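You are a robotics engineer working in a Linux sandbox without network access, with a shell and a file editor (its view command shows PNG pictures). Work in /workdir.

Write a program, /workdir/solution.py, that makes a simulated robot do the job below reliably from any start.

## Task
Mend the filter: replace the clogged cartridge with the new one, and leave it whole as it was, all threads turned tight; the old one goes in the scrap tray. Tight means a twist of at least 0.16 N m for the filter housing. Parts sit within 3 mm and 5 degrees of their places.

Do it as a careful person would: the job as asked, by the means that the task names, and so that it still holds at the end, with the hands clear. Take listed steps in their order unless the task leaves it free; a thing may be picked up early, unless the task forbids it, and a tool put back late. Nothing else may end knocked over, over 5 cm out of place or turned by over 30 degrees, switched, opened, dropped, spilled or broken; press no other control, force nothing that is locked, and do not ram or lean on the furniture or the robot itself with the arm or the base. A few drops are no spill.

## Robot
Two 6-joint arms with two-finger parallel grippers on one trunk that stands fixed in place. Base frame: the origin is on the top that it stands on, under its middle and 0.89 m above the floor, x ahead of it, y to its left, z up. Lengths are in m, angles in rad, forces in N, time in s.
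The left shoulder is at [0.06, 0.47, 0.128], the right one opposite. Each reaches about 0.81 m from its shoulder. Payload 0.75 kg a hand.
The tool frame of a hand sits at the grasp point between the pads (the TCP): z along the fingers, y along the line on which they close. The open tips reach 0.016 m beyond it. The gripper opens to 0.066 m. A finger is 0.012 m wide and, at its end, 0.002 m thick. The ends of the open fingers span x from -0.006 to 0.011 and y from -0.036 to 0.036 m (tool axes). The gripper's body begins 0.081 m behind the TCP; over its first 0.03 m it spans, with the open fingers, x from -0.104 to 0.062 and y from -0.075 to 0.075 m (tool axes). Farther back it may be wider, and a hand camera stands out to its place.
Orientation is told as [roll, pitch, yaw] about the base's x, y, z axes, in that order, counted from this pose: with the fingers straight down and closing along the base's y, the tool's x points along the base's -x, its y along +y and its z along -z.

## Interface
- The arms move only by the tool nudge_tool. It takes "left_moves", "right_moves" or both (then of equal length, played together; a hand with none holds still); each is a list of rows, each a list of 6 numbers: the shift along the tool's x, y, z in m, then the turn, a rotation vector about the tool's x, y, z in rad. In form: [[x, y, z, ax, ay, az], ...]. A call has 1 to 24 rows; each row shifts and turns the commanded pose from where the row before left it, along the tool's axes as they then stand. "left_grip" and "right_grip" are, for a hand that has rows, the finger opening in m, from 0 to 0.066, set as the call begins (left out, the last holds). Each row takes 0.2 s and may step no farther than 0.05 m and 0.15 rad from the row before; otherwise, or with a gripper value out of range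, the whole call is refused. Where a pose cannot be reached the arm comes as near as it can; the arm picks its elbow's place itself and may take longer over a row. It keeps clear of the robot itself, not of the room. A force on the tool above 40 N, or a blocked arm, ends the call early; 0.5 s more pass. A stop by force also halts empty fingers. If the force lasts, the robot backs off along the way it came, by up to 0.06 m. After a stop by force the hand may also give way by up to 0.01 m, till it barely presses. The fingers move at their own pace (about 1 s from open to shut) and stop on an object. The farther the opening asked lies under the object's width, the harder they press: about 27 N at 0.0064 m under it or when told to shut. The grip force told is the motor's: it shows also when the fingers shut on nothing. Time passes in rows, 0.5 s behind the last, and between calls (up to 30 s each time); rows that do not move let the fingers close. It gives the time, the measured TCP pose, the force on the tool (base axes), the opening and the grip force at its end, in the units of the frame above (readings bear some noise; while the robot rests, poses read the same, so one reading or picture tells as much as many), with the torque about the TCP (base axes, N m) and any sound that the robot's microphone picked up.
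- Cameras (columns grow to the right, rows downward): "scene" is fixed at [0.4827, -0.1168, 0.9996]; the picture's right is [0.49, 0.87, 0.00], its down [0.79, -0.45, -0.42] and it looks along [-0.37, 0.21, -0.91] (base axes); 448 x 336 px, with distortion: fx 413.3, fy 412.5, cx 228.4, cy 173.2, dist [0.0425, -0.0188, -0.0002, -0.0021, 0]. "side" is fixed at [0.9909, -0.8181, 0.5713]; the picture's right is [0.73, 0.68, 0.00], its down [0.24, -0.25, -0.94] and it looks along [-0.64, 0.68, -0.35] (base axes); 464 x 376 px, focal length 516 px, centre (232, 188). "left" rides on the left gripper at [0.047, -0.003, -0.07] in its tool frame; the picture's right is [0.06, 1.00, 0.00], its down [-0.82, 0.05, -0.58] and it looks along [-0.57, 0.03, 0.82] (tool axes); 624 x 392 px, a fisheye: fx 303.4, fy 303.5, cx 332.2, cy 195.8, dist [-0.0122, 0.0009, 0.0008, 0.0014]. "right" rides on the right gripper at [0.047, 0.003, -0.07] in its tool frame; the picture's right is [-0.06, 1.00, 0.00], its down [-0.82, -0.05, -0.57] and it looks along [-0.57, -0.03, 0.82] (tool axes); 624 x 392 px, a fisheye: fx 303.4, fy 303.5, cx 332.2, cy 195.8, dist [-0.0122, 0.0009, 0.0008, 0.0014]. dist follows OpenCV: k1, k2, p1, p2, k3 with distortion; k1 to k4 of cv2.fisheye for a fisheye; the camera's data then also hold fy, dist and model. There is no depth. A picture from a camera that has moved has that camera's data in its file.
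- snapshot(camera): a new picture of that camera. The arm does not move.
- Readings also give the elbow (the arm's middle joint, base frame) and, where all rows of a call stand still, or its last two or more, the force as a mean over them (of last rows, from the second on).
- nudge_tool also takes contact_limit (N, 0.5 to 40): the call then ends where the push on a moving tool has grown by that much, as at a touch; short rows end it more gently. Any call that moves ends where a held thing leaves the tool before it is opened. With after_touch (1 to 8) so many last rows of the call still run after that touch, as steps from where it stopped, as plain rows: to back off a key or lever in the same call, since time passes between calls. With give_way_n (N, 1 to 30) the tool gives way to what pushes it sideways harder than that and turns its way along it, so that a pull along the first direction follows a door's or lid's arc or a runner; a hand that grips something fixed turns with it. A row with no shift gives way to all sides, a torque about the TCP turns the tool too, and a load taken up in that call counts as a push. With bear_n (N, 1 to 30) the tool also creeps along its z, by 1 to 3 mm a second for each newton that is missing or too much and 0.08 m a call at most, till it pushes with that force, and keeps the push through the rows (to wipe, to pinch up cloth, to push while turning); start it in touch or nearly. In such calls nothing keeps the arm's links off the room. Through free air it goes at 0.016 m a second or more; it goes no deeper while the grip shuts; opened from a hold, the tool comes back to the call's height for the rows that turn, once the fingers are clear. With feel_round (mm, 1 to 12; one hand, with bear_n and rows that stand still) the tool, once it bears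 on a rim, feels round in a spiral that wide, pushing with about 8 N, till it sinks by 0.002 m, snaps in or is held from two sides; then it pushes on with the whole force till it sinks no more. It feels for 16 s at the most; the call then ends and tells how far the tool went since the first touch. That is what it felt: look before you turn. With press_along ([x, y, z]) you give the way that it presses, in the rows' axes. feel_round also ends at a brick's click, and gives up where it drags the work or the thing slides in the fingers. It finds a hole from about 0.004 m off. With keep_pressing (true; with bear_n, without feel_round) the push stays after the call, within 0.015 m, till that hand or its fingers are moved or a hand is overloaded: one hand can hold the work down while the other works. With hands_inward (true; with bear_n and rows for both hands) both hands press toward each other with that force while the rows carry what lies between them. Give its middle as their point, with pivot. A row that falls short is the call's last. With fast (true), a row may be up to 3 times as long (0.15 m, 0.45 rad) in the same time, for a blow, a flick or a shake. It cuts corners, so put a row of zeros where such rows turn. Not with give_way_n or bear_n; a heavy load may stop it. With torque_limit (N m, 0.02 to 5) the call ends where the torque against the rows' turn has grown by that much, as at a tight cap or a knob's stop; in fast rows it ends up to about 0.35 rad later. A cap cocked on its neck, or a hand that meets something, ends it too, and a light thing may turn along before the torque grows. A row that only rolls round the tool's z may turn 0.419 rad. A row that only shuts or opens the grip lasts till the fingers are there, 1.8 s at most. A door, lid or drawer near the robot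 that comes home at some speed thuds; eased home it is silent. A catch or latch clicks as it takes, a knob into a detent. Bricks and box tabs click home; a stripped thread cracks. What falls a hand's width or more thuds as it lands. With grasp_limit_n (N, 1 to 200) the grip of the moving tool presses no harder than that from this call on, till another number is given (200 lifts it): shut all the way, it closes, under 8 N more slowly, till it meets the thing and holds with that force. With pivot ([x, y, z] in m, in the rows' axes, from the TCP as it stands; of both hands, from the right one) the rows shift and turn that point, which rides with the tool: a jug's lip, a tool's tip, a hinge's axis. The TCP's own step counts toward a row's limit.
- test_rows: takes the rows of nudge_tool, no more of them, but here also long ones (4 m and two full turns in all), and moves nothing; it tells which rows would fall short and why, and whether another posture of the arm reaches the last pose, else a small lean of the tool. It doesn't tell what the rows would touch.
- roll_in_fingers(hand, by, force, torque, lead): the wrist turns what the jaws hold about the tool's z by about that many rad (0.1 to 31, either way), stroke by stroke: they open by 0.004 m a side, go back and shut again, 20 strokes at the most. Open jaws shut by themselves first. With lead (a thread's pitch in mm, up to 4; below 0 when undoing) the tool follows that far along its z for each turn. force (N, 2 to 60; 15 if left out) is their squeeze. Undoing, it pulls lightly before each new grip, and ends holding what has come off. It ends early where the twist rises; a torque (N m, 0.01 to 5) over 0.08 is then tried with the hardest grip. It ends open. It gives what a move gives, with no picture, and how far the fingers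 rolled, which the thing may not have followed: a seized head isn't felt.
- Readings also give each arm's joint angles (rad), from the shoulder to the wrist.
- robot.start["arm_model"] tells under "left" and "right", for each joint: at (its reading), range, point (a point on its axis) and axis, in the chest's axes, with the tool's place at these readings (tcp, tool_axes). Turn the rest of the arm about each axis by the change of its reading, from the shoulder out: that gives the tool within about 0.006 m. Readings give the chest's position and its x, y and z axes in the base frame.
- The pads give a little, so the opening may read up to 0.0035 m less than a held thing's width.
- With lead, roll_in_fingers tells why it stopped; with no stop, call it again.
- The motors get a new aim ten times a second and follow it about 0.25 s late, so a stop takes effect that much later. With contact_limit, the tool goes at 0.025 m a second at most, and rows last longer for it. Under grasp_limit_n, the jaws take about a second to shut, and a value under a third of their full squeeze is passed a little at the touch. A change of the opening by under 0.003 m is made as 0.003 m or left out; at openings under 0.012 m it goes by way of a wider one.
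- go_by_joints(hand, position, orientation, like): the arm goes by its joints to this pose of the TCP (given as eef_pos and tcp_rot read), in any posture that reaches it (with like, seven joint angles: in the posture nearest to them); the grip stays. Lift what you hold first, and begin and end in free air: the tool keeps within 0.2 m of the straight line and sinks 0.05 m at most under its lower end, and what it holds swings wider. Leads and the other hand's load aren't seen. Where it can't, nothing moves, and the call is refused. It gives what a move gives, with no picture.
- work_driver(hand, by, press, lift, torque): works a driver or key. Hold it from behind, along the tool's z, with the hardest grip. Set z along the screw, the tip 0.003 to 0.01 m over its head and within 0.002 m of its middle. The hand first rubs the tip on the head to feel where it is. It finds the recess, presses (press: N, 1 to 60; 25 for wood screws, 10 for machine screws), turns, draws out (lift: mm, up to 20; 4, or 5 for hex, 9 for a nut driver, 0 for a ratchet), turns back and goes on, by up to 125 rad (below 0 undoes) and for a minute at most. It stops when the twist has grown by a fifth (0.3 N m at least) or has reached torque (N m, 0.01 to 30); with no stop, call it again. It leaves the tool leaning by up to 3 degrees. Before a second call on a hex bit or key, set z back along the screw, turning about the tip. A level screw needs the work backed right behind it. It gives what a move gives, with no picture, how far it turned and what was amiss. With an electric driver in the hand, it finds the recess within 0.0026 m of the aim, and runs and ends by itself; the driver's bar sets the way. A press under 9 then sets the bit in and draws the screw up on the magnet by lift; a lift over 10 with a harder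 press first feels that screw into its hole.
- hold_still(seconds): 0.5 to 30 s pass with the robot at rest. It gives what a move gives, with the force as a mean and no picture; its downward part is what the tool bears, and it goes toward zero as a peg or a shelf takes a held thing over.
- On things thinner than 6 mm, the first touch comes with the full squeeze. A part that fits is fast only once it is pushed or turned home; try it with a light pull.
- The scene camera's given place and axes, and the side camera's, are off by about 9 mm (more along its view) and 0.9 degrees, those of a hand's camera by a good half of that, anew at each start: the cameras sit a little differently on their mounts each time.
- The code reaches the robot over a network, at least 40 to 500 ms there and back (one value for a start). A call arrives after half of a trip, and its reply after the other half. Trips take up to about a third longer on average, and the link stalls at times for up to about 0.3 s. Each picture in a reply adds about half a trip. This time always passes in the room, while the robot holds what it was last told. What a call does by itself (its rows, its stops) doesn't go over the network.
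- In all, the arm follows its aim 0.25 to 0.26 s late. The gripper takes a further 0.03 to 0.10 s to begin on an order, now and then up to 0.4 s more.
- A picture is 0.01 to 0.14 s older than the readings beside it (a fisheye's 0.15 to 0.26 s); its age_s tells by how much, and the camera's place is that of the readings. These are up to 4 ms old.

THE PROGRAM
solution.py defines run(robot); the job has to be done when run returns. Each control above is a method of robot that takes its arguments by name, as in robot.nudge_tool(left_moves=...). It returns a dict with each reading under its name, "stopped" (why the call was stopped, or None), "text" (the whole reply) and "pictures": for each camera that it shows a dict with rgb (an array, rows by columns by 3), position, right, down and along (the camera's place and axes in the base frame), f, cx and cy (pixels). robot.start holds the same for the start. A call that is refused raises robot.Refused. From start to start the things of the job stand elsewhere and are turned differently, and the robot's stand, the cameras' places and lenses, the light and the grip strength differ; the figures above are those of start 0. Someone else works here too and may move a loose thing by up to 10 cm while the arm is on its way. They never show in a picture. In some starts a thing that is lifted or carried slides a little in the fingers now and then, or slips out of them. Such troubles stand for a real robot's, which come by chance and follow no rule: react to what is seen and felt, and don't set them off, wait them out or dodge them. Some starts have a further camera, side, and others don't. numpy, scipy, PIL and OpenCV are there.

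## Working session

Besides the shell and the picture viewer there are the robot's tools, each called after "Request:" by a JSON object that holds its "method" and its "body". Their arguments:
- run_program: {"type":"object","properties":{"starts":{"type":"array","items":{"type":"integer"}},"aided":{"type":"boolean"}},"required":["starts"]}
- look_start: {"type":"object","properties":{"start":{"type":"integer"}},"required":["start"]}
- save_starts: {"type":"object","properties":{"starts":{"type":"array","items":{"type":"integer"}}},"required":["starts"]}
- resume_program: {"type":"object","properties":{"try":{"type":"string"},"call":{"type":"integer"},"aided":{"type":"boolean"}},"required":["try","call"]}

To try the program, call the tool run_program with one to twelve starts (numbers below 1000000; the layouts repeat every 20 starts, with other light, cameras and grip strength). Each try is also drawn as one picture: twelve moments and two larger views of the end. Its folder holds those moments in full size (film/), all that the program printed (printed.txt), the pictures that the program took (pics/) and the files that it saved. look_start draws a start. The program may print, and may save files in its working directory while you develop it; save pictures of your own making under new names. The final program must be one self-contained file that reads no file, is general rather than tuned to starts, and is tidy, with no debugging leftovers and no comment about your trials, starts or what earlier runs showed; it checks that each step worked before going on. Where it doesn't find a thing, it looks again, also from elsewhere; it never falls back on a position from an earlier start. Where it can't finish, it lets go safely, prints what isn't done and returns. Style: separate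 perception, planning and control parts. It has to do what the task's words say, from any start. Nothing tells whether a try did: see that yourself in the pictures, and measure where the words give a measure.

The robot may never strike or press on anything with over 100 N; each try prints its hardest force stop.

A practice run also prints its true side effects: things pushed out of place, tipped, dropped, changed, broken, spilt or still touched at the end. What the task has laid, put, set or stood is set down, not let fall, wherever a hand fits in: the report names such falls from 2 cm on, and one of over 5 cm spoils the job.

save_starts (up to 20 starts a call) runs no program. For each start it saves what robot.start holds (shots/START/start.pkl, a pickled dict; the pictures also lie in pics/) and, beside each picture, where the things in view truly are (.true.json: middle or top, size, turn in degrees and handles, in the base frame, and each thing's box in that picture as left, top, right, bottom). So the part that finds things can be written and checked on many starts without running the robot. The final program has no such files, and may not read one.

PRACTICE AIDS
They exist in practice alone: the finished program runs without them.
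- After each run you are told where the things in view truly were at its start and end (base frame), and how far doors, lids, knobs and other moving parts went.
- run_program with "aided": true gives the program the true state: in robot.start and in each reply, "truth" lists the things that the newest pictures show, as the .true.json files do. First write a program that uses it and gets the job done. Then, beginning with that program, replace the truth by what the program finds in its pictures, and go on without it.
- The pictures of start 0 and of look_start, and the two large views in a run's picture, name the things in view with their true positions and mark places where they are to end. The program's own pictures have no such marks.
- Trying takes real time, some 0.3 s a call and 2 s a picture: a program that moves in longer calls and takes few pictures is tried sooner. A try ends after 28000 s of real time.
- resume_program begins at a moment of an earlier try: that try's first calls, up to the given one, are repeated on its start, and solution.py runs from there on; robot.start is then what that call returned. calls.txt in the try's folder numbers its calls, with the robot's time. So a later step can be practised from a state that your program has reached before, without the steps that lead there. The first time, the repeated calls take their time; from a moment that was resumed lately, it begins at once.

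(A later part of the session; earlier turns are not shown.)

```bash
cd /workdir; ls runs | tail -15; wc -l src/*.py; for s in 11 21 15; do echo "=========== $s"; sed -n '/===== refit_housing/,$p' runs/020_start$s/trace.txt | cut -c1-220 | head -70; done
```

```text
019_start7
019_start8
019_start9
020_start11
020_start13
020_start14
020_start15
020_start16
020_start17
020_start18
020_start19
020_start20
020_start21
020_start22
020_start23
   74 src/a_head.py
  340 src/b_see.py
  289 src/c_arm.py
  184 src/d_handle.py
  280 src/e_job.py
 1167 total
=========== 11
===== refit_housing call 169
#170 t360 r spot/travel/go n17   p [226.7, -310.8, 249.4] gap 66.0 Fz 3.8 Tz 0.06  
   pic43 fit housing r0.04 sup 0.81 top [246.4, -293.6, 134.9] d [0.1, -0.5, -1.1] ax [2.  1.6] T [0.252, -0.293, 0.068] tilt 0 yaw 166.0 err [-5.6, -0.6, -1.1]
      offs [0, 2, -10, 4, 21, 25] doubt 0.7 2.2
#172 t363 r reach_for/straddle/go n8   p [240.3, -298.2, 174.3] gap 66.0 Fz 2.9 Tz -0.01  
   pic44 fit housing r0.025 sup 0.79 top [250.6, -288.7, 138.4] d [-1.6, -1.3, 2.4] ax [0.1 0.4] T [0.252, -0.293, 0.068] tilt 0 yaw 166.0 err [-1.4, 4.3, 2.4]
      offs [0, 1, -9, 6, 20, 27] doubt 0.5 1.5
#174 t366 r straddle/centre/go n8   p [251.3, -286.0, 135.0] gap 66.0 Fz 3.3 Tz -0.09  
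#175 t368 r straddle/centre/trim n4   p [250.8, -288.3, 134.3] gap 66.0 Fz 2.4 Tz 0.03  
#176 t370 r straddle/centre/trim n4   p [251.6, -287.4, 134.2] gap 66.0 Fz 2.1 Tz -0.10  
   pic45 fit housing r0.015 sup 0.71 top [249.2, -289.1, 138.8] d [-2.3, -1.7, 2.8] ax [-0.3 -0.3] T [0.252, -0.293, 0.068] tilt 0 yaw 166.0 err [-2.8, 3.9, 2.8]
      offs [0, 2, -5, 6, 22, 26] doubt 0.4 1.0
#178 t373 r straddle/centre/go n5   p [248.7, -288.3, 136.2] gap 66.0 Fz 1.3 Tz -0.13  
   pic46 fit housing r0.015 sup 0.72 top [248.1, -290.1, 137.5] d [-0.9, -0.9, 1.5] ax [0. 0.] T [0.252, -0.293, 0.068] tilt 0 yaw 166.0 err [-3.9, 2.9, 1.5]
      offs [0, 2, -4, 6, 22, 27] doubt 0.3 0.9
#180 t376 r take_housing/take/grip n1 0  p [248.5, -289.4, 135.9] gap 38.9 Fz 1.8 Tz -0.11  
#181 t378 r lift_housing/carry/go n10   p [249.3, -289.2, 204.8] foot [247.7, -289.7, 68.7] Fz -8.6 Tz 0.02  
#182 t381 r lift_housing/carry/go n8   p [248.7, -288.7, 245.8] foot [247.6, -289.7, 109.8] Fz -7.5 Tz 0.02  
#183 t384 r lift_housing/carry/go n8   p [249.1, -289.3, 286.0] foot [248.0, -289.8, 150.0] Fz -7.8 Tz 0.08  
#184 t387 r spot/carry/go n14   p [245.7, -75.4, 285.9] foot [246.0, -77.1, 149.9] Fz -9.6 Tz 0.05  
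   pic47 fit housing r0.008 sup 0.76 top [245.1, -76.5, 287.3] d [-0.5, -0.9, 1.2] ax [-0.6  0.5] T [0.25, -0.081, 0.218] tilt 1 yaw -173.0 err [-4.9, 4.5, 1.3]
   pic47 fit new cartridge r0.04 sup 0.88 top [175.2, -9.8, 133.1] d [5.0, 2.7, 3.1] ax [ 0.1 -2. ] T [0.179, -0.013, 0.078] tilt 0 yaw 2.0 err [-3.9, 5.0, 2.7]
      offs [0, 3, -3, 2, 33, 25] doubt 0.7 3.0
   pic47 fit neck r0.004 sup 0.63 top [175.3, -7.7, 42.5] d [0.6, 6.3, 5.5] ax [ 0.2 -0. ] 
      offs [0, 3, -3, 1, 33, 25] doubt 0.7 2.9
#186 t392 r refit_housing/carry/go n12   p [174.1, -3.4, 284.2] foot [174.5, -5.9, 149.4] Fz -8.4 Tz 0.05  
#187 t394 r refit_housing/carry/go n5   p [174.7, -1.3, 264.9] foot [174.2, -5.2, 130.1] Fz 4.7 Tz -0.03  
#188 t395 r refit_housing/carry/go n5   p [175.3, -3.6, 271.4] foot [174.1, -6.5, 136.5] Fz -6.9 Tz -0.06  
#189 t398 r refit_housing/lower/go n11   p [175.3, -3.0, 250.8] foot [174.5, -5.3, 116.0] Fz 4.0 Tz -0.02  
#190 t401 r refit_housing/carry/go n8   p [175.1, -3.6, 210.0] foot [174.6, -5.9, 75.1] Fz 2.2 Tz 0.07  
#191 t403 r refit_housing/carry/go n6   p [176.7, -3.8, 183.1] foot [176.6, -5.3, 48.3] Fz -0.3 Tz -0.07  
   pic48 fit housing r0.008 sup 0.80 top [177.0, -5.2, 184.7] d [0.1, -0.1, 0.3] ax [ 0.1 -0.2] T [0.181, -0.005, 0.117] tilt 1 yaw -161.0 err [-4.0, -0.2, -0.3]
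#193 t405 r attempt/refit_housing/trim n4   p [175.6, -3.6, 182.6] foot [174.2, -5.0, 48.0] Fz -1.7 Tz 0.01  
#194 t407 r attempt/refit_housing/trim n4   p [175.8, -3.9, 181.7] foot [174.1, -5.8, 47.2] Fz -3.8 Tz 0.09  
#195 t409 r attempt/refit_housing/trim n4   p [177.1, -3.2, 181.7] foot [176.3, -5.0, 47.2] Fz 0.8 Tz -0.04  
#196 t410 r attempt/refit_housing/trim n4   p [177.2, -3.1, 181.7] foot [176.4, -4.9, 47.2] Fz -2.3 Tz -0.01  
#197 t413 r attempt/refit_housing/dip n8   p [177.4, 1.2, 172.3] foot [175.5, -1.3, 37.7] Fz 6.2 Tz -0.08  
#198 t414 r refit_housing/release/grip n1 0.066  p [177.5, 1.7, 166.0] gap 65.7 Fz 2.9 Tz 0.06  
#199 t417 r refit_housing/release/go n8   p [177.5, 2.1, 207.5] gap 65.7 Fz -3.6 Tz 0.06  
#200 t419 r spot/travel/go n6   p [177.6, 2.2, 251.6] gap 65.7 Fz -6.8 Tz -0.01  
#201 t424 r spot/travel/go n18   p [191.8, -35.0, 251.3] gap 65.7 Fz -5.0 Tz 0.11  
   pic49 fit housing r0.04 sup 0.52 top [179.0, 31.9, 164.6] d [4.3, 37.4, -9.1] ax [1.6 8. ] T [0.181, 0.01, 0.099] tilt 19 yaw -156.0 err [-2.0, 21.9, -2.4]
#203 t428 r reach_for/straddle/go n8   p [187.6, 18.5, 201.6] gap 65.7 Fz -2.6 Tz -0.11  
   pic50 fit housing r0.025 sup 0.38 top [179.6, 28.3, 170.7] d [0.6, -3.6, 6.1] ax [1.7 2.5] T [0.181, 0.01, 0.099] tilt 19 yaw -156.0 err [-1.4, 18.3, 3.7]
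!!!!! TROUBLE the housing is lost from view as the hand comes near
#205 t430 l attempt/free_hands/grip n1 0.066  p [299.6, 420.7, 330.2] gap 65.7 Fz 0.2 Tz -0.02  
#206 t432 l attempt/free_hands/go n4   p [299.6, 420.7, 330.2] gap 65.7 Fz -1.2 Tz 0.04  
#207 t433 r attempt/free_hands/grip n1 0.066  p [187.3, 19.0, 201.6] gap 65.7 Fz -1.6 Tz -0.10  
#208 t435 r attempt/free_hands/go n7   p [187.3, 20.2, 249.8] gap 65.7 Fz -3.4 Tz 0.06  
===== refit_housing call 208
#209 t440 r spot/travel/go n17   p [169.9, -1.6, 251.6] gap 65.7 Fz 5.2 Tz -0.05  
   pic51 fit housing r0.04 sup 0.48 top [178.2, 31.7, 164.3] d [-0.8, -0.2, -0.3] ax [2.1 7.3] T [0.181, 0.01, 0.099] tilt 19 yaw -156.0 err [-2.8, 21.7, -2.7]
#211 t444 r reach_for/straddle/go n8   p [173.9, 15.7, 201.7] gap 65.7 Fz 2.9 Tz 0.03  
   pic52 fit housing r0.025 sup 0.56 top [178.5, 32.6, 162.9] d [0.3, 0.9, -1.4] ax [ 2.3 11.5] T [0.181, 0.01, 0.099] tilt 19 yaw -156.0 err [-2.5, 22.6, -4.1]
#213 t448 r straddle/centre/go n8   p [179.9, 30.9, 160.2] gap 65.7 Fz -0.6 Tz 0.09  
#214 t449 r straddle/centre/go n5   p [178.6, 31.1, 159.6] gap 65.7 Fz -3.3 Tz 0.07  
#215 t451 r straddle/centre/go n5   p [177.7, 32.9, 164.1] gap 65.7 Fz -3.6 Tz -0.09  
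   pic53 fit housing r0.015 sup 0.28 top [178.6, 28.8, 164.2] d [0.1, -3.8, 1.3] ax [4.7 0.2] T [0.181, 0.01, 0.099] tilt 19 yaw -156.0 err [-2.4, 18.8, -2.8]
!!!!! TROUBLE the housing is lost from view as the hand comes near
#217 t454 l attempt/free_hands/grip n1 0.066  p [299.6, 420.8, 330.1] gap 65.7 Fz -0.2 Tz 0.01  
#218 t456 l attempt/free_hands/go n4   p [299.7, 420.8, 330.1] gap 65.7 Fz 0.5 Tz -0.03  
#219 t457 r attempt/free_hands/grip n1 0.066  p [177.4, 33.6, 166.0] gap 65.7 Fz -2.4 Tz -0.04  
#220 t459 r attempt/free_hands/go n8   p [176.9, 33.4, 250.8] gap 65.7 Fz -7.4 Tz -0.09  
===== refit_housing call 220
#221 t462 r spot/travel/go n8   p [170.2, -1.0, 250.5] gap 65.7 Fz -5.6 Tz -0.04  
   pic54 fit housing r0.04 sup 0.64 top [178.9, 33.0, 161.6] d [0.4, 0.4, -1.3] ax [ 2.3 12.6] T [0.181, 0.01, 0.099] tilt 19 yaw -156.0 err [-2.1, 23.0, -5.4]
#223 t466 r reach_for/straddle/go n8   p [174.9, 18.0, 199.1] gap 65.7 Fz 3.6 Tz -0.03  
   pic55 fit housing r0.025 sup 0.58 top [178.2, 32.4, 162.3] d [-0.6, -0.6, 0.7] ax [ 2.3 12.8] T [0.181, 0.01, 0.099] tilt 19 yaw -156.0 err [-2.8, 22.4, -4.7]
#225 t470 r straddle/centre/go n7   p [179.1, 32.1, 163.8] gap 65.7 Fz 3.6 Tz -0.00  
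   pic56 fit housing r0.015 sup 0.30 top [178.6, 30.2, 161.0] d [0.3, -2.1, -1.3] ax [4.8 2.4] T [0.181, 0.01, 0.099] tilt 19 yaw -156.0 err [-2.4, 20.2, -6.0]
=========== 21
===== refit_housing call 181
#182 t347 l spot/travel/go n18   p [269.1, 235.6, 250.0] gap 66.0 Fz -5.1 Tz -0.07  
   pic41 fit housing r0.04 sup 0.67 top [290.5, 215.9, 136.0] d [-0.7, 0.4, -0.0] ax [ 1.2 -0.4] T [0.292, 0.213, 0.068] tilt 0 yaw 79.0 err [-1.5, 2.9, -0.0]
      offs [0, 0, 0, -18, -2, -15] doubt 0.6 2.5
#184 t350 l reach_for/straddle/go n8   p [283.1, 225.5, 174.0] gap 66.0 Fz 1.8 Tz 0.06  
   pic42 fit housing r0.025 sup 0.66 top [293.8, 214.1, 137.1] d [-0.6, 0.4, 1.1] ax [ 0.  -0.5] T [0.292, 0.213, 0.068] tilt 0 yaw 79.0 err [1.8, 1.1, 1.1]
      offs [0, 0, 1, -16, -5, -11] doubt 0.5 1.5
#186 t353 l straddle/centre/go n8   p [294.7, 211.5, 135.3] gap 66.0 Fz 3.1 Tz 0.03  
#187 t355 l straddle/centre/trim n4   p [293.1, 213.0, 133.4] gap 66.0 Fz 2.6 Tz 0.03  
#188 t356 l straddle/centre/trim n4   p [294.9, 213.6, 133.4] gap 66.0 Fz 0.5 Tz 0.09  
   pic43 fit housing r0.015 sup 0.61 top [293.8, 213.4, 137.0] d [-0.6, 0.6, 1.0] ax [ 0.4 -0. ] T [0.292, 0.213, 0.068] tilt 0 yaw 79.0 err [1.8, 0.4, 1.0]
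      offs [0, 2, 1, -16, -5, -11] doubt 0.5 0.9
#190 t360 l straddle/centre/go n5   p [294.6, 213.4, 135.0] gap 66.0 Fz 0.5 Tz 0.07  
   pic44 fit housing r0.015 sup 0.60 top [293.8, 213.5, 136.3] d [-0.2, 0.4, 0.3] ax [ 0.5 -0.4] T [0.292, 0.213, 0.068] tilt 0 yaw 79.0 err [1.8, 0.5, 0.3]
      offs [0, 2, 1, -16, -5, -11] doubt 0.5 0.8
#192 t363 l take_housing/take/grip n1 0  p [294.5, 213.6, 135.5] gap 38.8 Fz 0.2 Tz 0.09  
#193 t365 l lift_housing/carry/go n10   p [293.7, 213.6, 203.4] foot [292.5, 214.7, 68.3] Fz -7.7 Tz -0.03  
#194 t368 l lift_housing/carry/go n8   p [295.9, 212.7, 245.2] foot [295.3, 214.1, 110.1] Fz -5.9 Tz 0.04  
#195 t370 l lift_housing/carry/go n7   p [292.8, 212.6, 283.5] foot [291.3, 213.0, 148.5] Fz -8.3 Tz 0.03  
#196 t373 l spot/carry/go n10   p [226.0, 91.9, 284.5] foot [226.0, 93.7, 149.4] Fz -7.5 Tz -0.10  
   pic45 fit housing r0.008 sup 0.65 top [225.7, 93.1, 285.9] d [-0.1, 0.9, 0.4] ax [ 0.5 -0.4] T [0.224, 0.095, 0.218] tilt 1 yaw 60.0 err [1.7, -1.9, -0.1]
   pic45 fit new cartridge r0.04 sup 0.89 top [140.3, 32.8, 130.6] d [-7.7, 1.2, 0.6] ax [0.3 1.3] T [0.138, 0.034, 0.078] tilt 0 yaw -20.0 err [2.0, -2.4, 0.1]
      offs [0, 2, 1, -20, 2, -15] doubt 0.7 2.1
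   pic45 fit neck r0.004 sup 0.74 top [139.2, 28.9, 38.4] d [-1.5, -7.4, 1.4] ax [-0.1  0. ] 
      offs [0, 2, 1, -20, 2, -15] doubt 0.7 2.1
#198 t377 l refit_housing/carry/go n13   p [138.2, 27.4, 282.9] foot [139.4, 30.1, 148.2] Fz -7.7 Tz 0.02  
#199 t378 l attempt/refit_housing/trim n4   p [138.4, 24.3, 283.7] foot [139.6, 25.6, 149.0] Fz -7.2 Tz -0.02  
#200 t380 l attempt/refit_housing/trim n4   p [137.7, 24.3, 283.5] foot [138.6, 25.5, 148.8] Fz -3.3 Tz -0.10  
#201 t382 l attempt/refit_housing/trim n4   p [137.3, 26.7, 283.3] foot [137.8, 29.8, 148.6] Fz -6.3 Tz -0.08  
#202 t383 l attempt/refit_housing/trim n4   p [138.4, 26.0, 283.3] foot [139.7, 28.4, 148.6] Fz -4.0 Tz 0.03  
#203 t385 l refit_housing/carry/go n5   p [140.0, 26.4, 268.0] foot [139.5, 30.3, 133.4] Fz 4.1 Tz 0.09  
#204 t386 l refit_housing/carry/go n5   p [139.3, 25.7, 272.3] foot [139.6, 27.5, 137.6] Fz -5.9 Tz -0.03  
#205 t389 l refit_housing/lower/go n11   p [139.9, 25.7, 250.2] foot [139.8, 28.2, 115.5] Fz 3.7 Tz -0.12  
#206 t392 l refit_housing/carry/go n8   p [140.1, 25.6, 210.2] foot [140.0, 27.6, 75.5] Fz 0.9 Tz 0.07  
#207 t394 l refit_housing/carry/go n6   p [140.5, 26.5, 183.1] foot [140.8, 28.3, 48.4] Fz 2.7 Tz 0.07  
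   pic46 fit housing r0.008 sup 0.76 top [140.6, 27.6, 184.6] d [0.0, -0.0, 0.1] ax [-0.1 -0.1] T [0.139, 0.027, 0.117] tilt 1 yaw 47.0 err [1.6, 0.6, -0.4]
#209 t396 l attempt/refit_housing/trim n4   p [139.7, 26.3, 182.3] foot [139.7, 28.2, 47.7] Fz 2.1 Tz 0.09  
#210 t397 l attempt/refit_housing/trim n4   p [139.6, 26.3, 181.3] foot [139.5, 28.6, 46.7] Fz -0.6 Tz 0.07  
#211 t399 l attempt/refit_housing/trim n4   p [139.5, 25.2, 180.3] foot [139.5, 27.1, 45.7] Fz 0.8 Tz 0.10  
#212 t401 l attempt/refit_housing/dip n8   p [137.8, 21.0, 171.7] foot [136.6, 24.8, 37.1] Fz 8.7 Tz 0.04  
#213 t404 l refit_housing/release/grip n1 0.066  p [137.4, 20.6, 171.8] gap 65.6 Fz 1.2 Tz -0.07  
#214 t406 l refit_housing/release/go n8   p [137.2, 20.4, 216.6] gap 65.6 Fz -4.9 Tz -0.06  
#215 t408 l spot/travel/go n6   p [137.8, 20.2, 250.7] gap 65.6 Fz -6.5 Tz 0.06  
#217 t415 l spot/travel/go n28   p [101.7, 27.0, 248.8] gap 65.6 Fz -5.3 Tz 0.08  
   pic47 fit housing r0.04 sup 0.21 top [108.1, -11.3, 160.4] d [-30.8, -39.7, -12.7] ax [1.4 3.3] T [0.129, 0.004, 0.099] tilt 26 yaw 40.0 err [-20.9, -15.3, -6.6]
   pic47 fit housing r0.14 sup 0.37 top [122.7, -18.9, 166.5] d [-16.2, -47.3, -6.6] ax [ 3.4 -0.6] T [0.129, 0.004, 0.099] tilt 26 yaw 40.0 err [-6.3, -22.9, -0.5]
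#219 t420 l spot/travel/go n8   p [30.6, 28.2, 249.2] gap 65.6 Fz -7.2 Tz 0.11  
   pic48 fit housing r0.04 sup 0.24 top [132.4, -14.5, 169.3] d [-6.6, -42.9, -3.8] ax [-3.1  0.7] T [0.129, 0.004, 0.099] tilt 26 yaw 40.0 err [3.4, -18.5, 2.3]
   pic48 fit housing r0.14 sup 0.32 top [123.7, -20.2, 159.8] d [-15.2, -48.6, -13.3] ax [-2.1  2.4] T [0.129, 0.004, 0.099] tilt 26 yaw 40.0 err [-5.3, -24.2, -7.2]
#221 t425 l spot/travel/go n9   p [86.9, 109.2, 252.8] gap 65.6 Fz 3.4 Tz -0.10  
   pic49 fit housing r0.04 sup 0.30 top [124.6, -28.3, 154.1] d [-14.3, -56.7, -18.9] ax [ 2.4 -1.3] T [0.129, 0.004, 0.099] tilt 26 yaw 40.0 err [-4.4, -32.3, -12.9]
   pic49 fit housing r0.14 sup 0.33 top [124.7, -28.5, 153.1] d [-14.3, -56.9, -20.0] ax [1.8 0.4] T [0.129, 0.004, 0.099] tilt 26 yaw 40.0 err [-4.3, -32.5, -13.9]
#223 t430 l spot/travel/go n10   p [181.9, 28.2, 248.5] gap 65.6 Fz -6.6 Tz -0.11  
   pic50 fit housing r0.04 sup 0.44 top [124.4, -19.5, 161.9] d [-14.6, -47.9, -11.2] ax [-1.8  1.1] T [0.129, 0.004, 0.099] tilt 26 yaw 40.0 err [-4.6, -23.5, -5.1]
   pic50 fit housing r0.14 sup 0.45 top [124.6, -19.8, 161.5] d [-14.4, -48.2, -11.6] ax [-1.   0.1] T [0.129, 0.004, 0.099] tilt 26 yaw 40.0 err [-4.4, -23.8, -5.5]
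!!!!! TROUBLE the housing can't be found
#225 t433 l attempt/free_hands/grip n1 0.066  p [182.2, 27.9, 248.8] gap 65.6 Fz -4.9 Tz -0.10  
#226 t435 l attempt/free_hands/go n5   p [182.4, 27.7, 248.9] gap 65.6 Fz -6.1 Tz 0.01  
#227 t436 r attempt/free_hands/grip n1 0.066  p [298.4, -421.3, 330.2] gap 66.0 Fz -0.3 Tz 0.01  
#228 t437 r attempt/free_hands/go n4   p [298.4, -421.3, 330.2] gap 66.0 Fz -0.5 Tz 0.02  
===== refit_housing call 228
#230 t445 l spot/travel/go n28   p [131.8, 63.8, 249.7] gap 65.6 Fz 2.7 Tz -0.11  
   pic51 fit housing r0.04 sup 0.33 top [123.0, -18.9, 167.8] d [-15.9, -47.4, -5.3] ax [-1.9 -1.1] T [0.129, 0.004, 0.099] tilt 26 yaw 40.0 err [-6.0, -22.9, 0.8]
   pic51 fit housing r0.14 sup 0.36 top [25.8, 26.0, 159.8] d [-113.2, -2.4, -13.3] ax [-1.7  0.2] T [0.129, 0.004, 0.099] tilt 26 yaw 40.0 err [-103.2, 22.0, -7.2]
#232 t449 l spot/travel/go n8   p [120.4, 137.1, 252.2] gap 65.6 Fz 4.1 Tz -0.06  
   pic52 fit housing r0.04 sup 0.33 top [121.9, -21.7, 164.0] d [-17.1, -50.1, -9.1] ax [-4.9 -3.7] T [0.129, 0.004, 0.099] tilt 26 yaw 40.0 err [-7.1, -25.7, -3.0]
   pic52 fit housing r0.14 sup 0.31 top [121.9, -21.5, 163.9] d [-17.1, -49.9, -9.2] ax [-4.2  2.1] T [0.129, 0.004, 0.099] tilt 26 yaw 40.0 err [-7.1, -25.5, -3.1]
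#234 t454 l spot/travel/go n9   p [209.3, 90.7, 249.1] gap 65.6 Fz -4.8 Tz -0.09  
   pic53 fit housing r0.04 sup 0.32 top [131.8, 7.7, 146.0] d [-7.1, -20.7, -27.1] ax [-0.6  0.2] T [0.129, 0.004, 0.099] tilt 26 yaw 40.0 err [2.8, 3.7, -21.0]
   pic53 fit housing r0.14 sup 0.32 top [61.2, 48.2, 151.3] d [-77.7, 19.8, -21.8] ax [1.6 3.1] T [0.129, 0.004, 0.099] tilt 26 yaw 40.0 err [-67.8, 44.2, -15.7]
=========== 15
===== refit_housing call 175
#177 t314 l spot/travel/go n29   p [89.5, 161.1, 250.8] gap 65.8 Fz -4.2 Tz -0.07  
   pic39 fit housing r0.04 sup 0.90 top [90.7, 133.6, 135.2] d [-0.0, 0.6, -0.8] ax [ 0.6 -2. ] T [0.092, 0.13, 0.068] tilt 0 yaw 19.0 err [-1.3, 3.6, -0.8]
      offs [0, -4, 2, -21, -10, -34] doubt 0.7 2.4
#179 t317 l reach_for/straddle/go n8   p [91.9, 143.4, 172.7] gap 65.8 Fz 1.7 Tz -0.05  
   pic40 fit housing r0.025 sup 0.88 top [91.8, 127.8, 138.0] d [-0.5, 1.6, 2.0] ax [0.1 0. ] T [0.092, 0.13, 0.068] tilt 0 yaw 19.0 err [-0.2, -2.2, 2.0]
      offs [0, -3, 3, -20, -10, -37] doubt 0.5 1.5
#181 t319 l straddle/centre/go n7   p [94.3, 126.4, 135.7] gap 65.8 Fz 3.4 Tz 0.14  
#182 t321 l straddle/centre/trim n5   p [92.8, 127.9, 133.9] gap 65.8 Fz 2.4 Tz 0.14  
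#183 t322 l straddle/centre/trim n4   p [91.8, 127.7, 133.4] gap 65.8 Fz 1.7 Tz 0.11  
   pic41 fit housing r0.015 sup 0.76 top [91.7, 128.4, 137.0] d [-0.3, 1.6, 1.0] ax [0.1 0.1] T [0.092, 0.13, 0.068] tilt 0 yaw 19.0 err [-0.3, -1.6, 1.0]
      offs [0, -4, 5, -21, -8, -38] doubt 0.4 1.0
#185 t324 l straddle/centre/go n5   p [92.2, 127.9, 133.4] gap 65.8 Fz 0.0 Tz -0.12  
#186 t326 l straddle/centre/go n5   p [92.5, 127.8, 136.5] gap 65.8 Fz -4.6 Tz -0.06  
   pic42 fit housing r0.015 sup 0.77 top [91.9, 128.8, 136.7] d [0.0, 0.5, 0.7] ax [ 0.  -0.1] T [0.092, 0.13, 0.068] tilt 0 yaw 19.0 err [-0.1, -1.2, 0.7]
      offs [0, -3, 5, -21, -9, -39] doubt 0.3 0.9
#188 t328 l take_housing/take/grip n1 0  p [91.4, 127.3, 138.1] gap 38.6 Fz 0.6 Tz 0.04  
#189 t331 l lift_housing/carry/go n10   p [91.0, 128.5, 204.4] foot [91.4, 130.3, 68.2] Fz -6.1 Tz 0.01  
#190 t333 l lift_housing/carry/go n8   p [91.0, 126.7, 246.3] foot [90.4, 127.7, 110.1] Fz -6.9 Tz 0.04  
#191 t335 l lift_housing/carry/go n7   p [90.9, 128.3, 285.9] foot [90.5, 128.9, 149.7] Fz -6.2 Tz 0.05  
#192 t338 l spot/carry/go n13   p [283.9, 101.3, 287.6] foot [282.9, 102.2, 151.4] Fz -8.6 Tz 0.12  
   pic43 fit housing r0.008 sup 0.73 top [282.6, 102.6, 287.2] d [-0.6, 1.2, -0.2] ax [ 0.3 -0.2] T [0.281, 0.102, 0.218] tilt 1 yaw 45.0 err [1.6, 0.6, 1.2]
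   pic43 fit new cartridge r0.04 sup 0.89 top [215.2, 28.6, 132.8] d [3.8, -2.9, 2.8] ax [-0.2  1.8] T [0.212, 0.028, 0.078] tilt 0 yaw 1.0 err [3.4, -1.1, 2.4]
      offs [0, -3, 6, -24, 1, -40] doubt 0.7 2.4
   pic43 fit neck r0.004 sup 0.85 top [214.9, 24.8, 40.3] d [0.7, -7.0, 3.3] ax [0.1 0. ] 
      offs [0, -3, 6, -24, 1, -40] doubt 0.7 2.4
#194 t342 l refit_housing/carry/go n12   p [213.3, 20.9, 285.3] foot [212.2, 22.9, 148.9] Fz -8.8 Tz -0.06  
#195 t344 l attempt/refit_housing/trim n4   p [215.2, 20.2, 285.9] foot [215.8, 21.9, 149.4] Fz -8.8 Tz -0.06  
#196 t345 l attempt/refit_housing/trim n4   p [214.7, 21.0, 286.2] foot [215.0, 23.3, 149.8] Fz -9.4 Tz -0.14  
#197 t347 l refit_housing/carry/go n5   p [215.9, 20.6, 270.8] foot [214.7, 24.3, 134.4] Fz 3.9 Tz -0.10  
#198 t349 l refit_housing/lower/go n10   p [216.2, 21.4, 249.5] foot [214.7, 24.1, 113.1] Fz 2.7 Tz -0.11  
#199 t351 l refit_housing/carry/go n7   p [215.4, 20.3, 208.7] foot [215.2, 22.7, 72.3] Fz 2.5 Tz 0.09  
#200 t353 l refit_housing/carry/go n6   p [216.4, 22.7, 184.9] foot [215.2, 25.2, 48.4] Fz 2.2 Tz 0.05  
   pic44 fit housing r0.008 sup 0.82 top [215.2, 24.1, 178.3] d [0.1, -0.3, -5.8] ax [ 0.4 -0.6] T [0.214, 0.022, 0.11] tilt 0 yaw 31.0 err [1.2, 2.1, 0.3]
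#202 t355 l attempt/refit_housing/trim n4   p [216.5, 21.6, 184.1] foot [215.2, 23.9, 41.8] Fz 1.5 Tz -0.10  
#203 t356 l attempt/refit_housing/trim n4   p [216.5, 21.7, 183.9] foot [215.2, 24.0, 41.6] Fz -2.2 Tz -0.06  
#204 t358 l attempt/refit_housing/trim n4   p [216.6, 21.2, 183.8] foot [215.1, 23.2, 41.6] Fz 0.5 Tz -0.11  
#205 t359 l attempt/refit_housing/trim n4   p [216.7, 21.2, 183.6] foot [215.2, 23.2, 41.4] Fz -0.5 Tz -0.08  
#206 t361 l attempt/refit_housing/dip n7   p [216.8, 18.9, 180.4] foot [214.8, 21.0, 38.2] Fz 5.5 Tz -0.03  
#207 t363 l refit_housing/release/grip n1 0.066  p [217.0, 18.2, 174.9] gap 65.8 Fz 2.4 Tz -0.08  
#208 t365 l refit_housing/release/go n8   p [217.1, 18.0, 218.0] gap 65.8 Fz -2.7 Tz 0.12  
#209 t367 l spot/travel/go n6   p [217.1, 18.8, 251.9] gap 65.8 Fz -5.5 Tz 0.06  
#211 t373 l spot/travel/go n25   p [179.5, 22.5, 251.6] gap 65.8 Fz -6.5 Tz 0.07  
   pic45 fit housing r0.04 sup 0.71 top [214.5, 19.3, 172.9] d [-0.2, -4.2, -1.3] ax [ 1.3 -0.2] T [0.213, 0.018, 0.106] tilt 1 yaw 31.0 err [1.5, 1.3, -1.1]
#213 t375 l reach_for/straddle/go n6   p [198.1, 19.9, 208.5] gap 65.8 Fz 3.5 Tz -0.10  
   pic46 fit housing r0.025 sup 0.63 top [214.2, 19.5, 172.9] d [-0.4, 0.2, -0.0] ax [ 0.1 -0.5] T [0.213, 0.018, 0.106] tilt 1 yaw 31.0 err [1.2, 1.5, -1.1]
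#215 t379 l straddle/centre/go n7   p [215.3, 19.3, 174.3] gap 65.8 Fz 3.6 Tz -0.11  
#216 t380 l straddle/centre/trim n4   p [213.9, 21.1, 171.3] gap 65.8 Fz 1.2 Tz -0.14  
#217 t382 l straddle/centre/trim n4   p [214.5, 18.4, 170.8] gap 65.8 Fz 2.7 Tz -0.09  
#218 t383 l straddle/centre/trim n4   p [214.2, 19.7, 170.5] gap 65.8 Fz 0.7 Tz -0.09  
   pic47 fit housing r0.015 sup 0.63 top [213.9, 19.8, 173.0] d [-0.3, 0.3, 0.1] ax [-0.  -0.5] T [0.213, 0.018, 0.106] tilt 1 yaw 31.0 err [0.9, 1.8, -1.0]
!!!!! TROUBLE the housing doesn't seat on the neck
#220 t385 l attempt/free_hands/grip n1 0.066  p [214.3, 19.8, 170.2] gap 65.8 Fz 2.2 Tz -0.10  
#221 t387 l attempt/free_hands/go n8   p [213.7, 19.9, 251.0] gap 65.8 Fz -6.8 Tz 0.09  
#222 t388 r attempt/free_hands/grip n1 0.066  p [299.5, -422.8, 330.4] gap 65.8 Fz -0.1 Tz 0.05  
#223 t390 r attempt/free_hands/go n4   p [299.5, -422.8, 330.4] gap 65.8 Fz -1.1 Tz 0.03  
===== refit_housing call 223
#225 t396 l reach_for/straddle/go n26   p [208.7, 37.0, 209.5] gap 65.8 Fz 3.4 Tz -0.08  
   pic48 fit housing r0.025 sup 0.89 top [213.9, 19.5, 173.6] d [0.0, -0.4, 0.6] ax [-0.  -1.8] T [0.213, 0.018, 0.106] tilt 1 yaw 31.0 err [0.9, 1.5, -0.4]
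#227 t398 l straddle/centre/go n7   p [215.1, 19.0, 171.6] gap 65.8 Fz 2.9 Tz -0.12  
#228 t400 l straddle/centre/trim n4   p [213.3, 19.7, 169.5] gap 65.8 Fz 2.8 Tz -0.01  
   pic49 fit housing r0.015 sup 0.70 top [213.5, 19.5, 173.7] d [-0.4, 0.1, 0.1] ax [-0.1 -1.5] T [0.213, 0.018, 0.106] tilt 1 yaw 31.0 err [0.5, 1.5, -0.3]
#230 t402 l straddle/centre/go n5   p [213.3, 20.2, 172.0] gap 65.8 Fz -0.2 Tz 0.05  
   pic50 fit housing r0.015 sup 0.70 top [213.8, 19.4, 173.8] d [0.3, -0.1, 0.2] ax [-0.1 -1.6] T [0.213, 0.018, 0.106] tilt 1 yaw 31.0 err [0.8, 1.4, -0.2]
#232 t404 l take_housing/take/grip n1 0  p [213.2, 22.2, 172.2] gap 38.6 Fz -0.2 Tz 0.05  
#233 t406 l lift_housing/carry/go n7   p [212.8, 20.0, 202.7] foot [213.0, 20.5, 68.6] Fz -6.1 Tz 0.14  
#234 t409 l lift_housing/carry/go n8   p [212.3, 19.5, 242.6] foot [212.2, 19.0, 108.5] Fz -7.2 Tz -0.06  
#235 t411 l lift_housing/carry/go n8   p [215.2, 20.3, 284.7] foot [216.0, 20.1, 150.6] Fz -9.2 Tz -0.01  
#236 t413 l spot/carry/go n9   p [281.4, 104.0, 286.4] foot [281.4, 102.4, 152.3] Fz 3.9 Tz -0.11  
   pic51 fit housing r0.008 sup 0.76 top [281.4, 103.2, 285.1] d [-0.0, 0.0, -2.8] ax [ 0.8 -1.2] T [0.28, 0.101, 0.217] tilt 1 yaw 43.0 err [1.4, 2.2, 0.1]
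```

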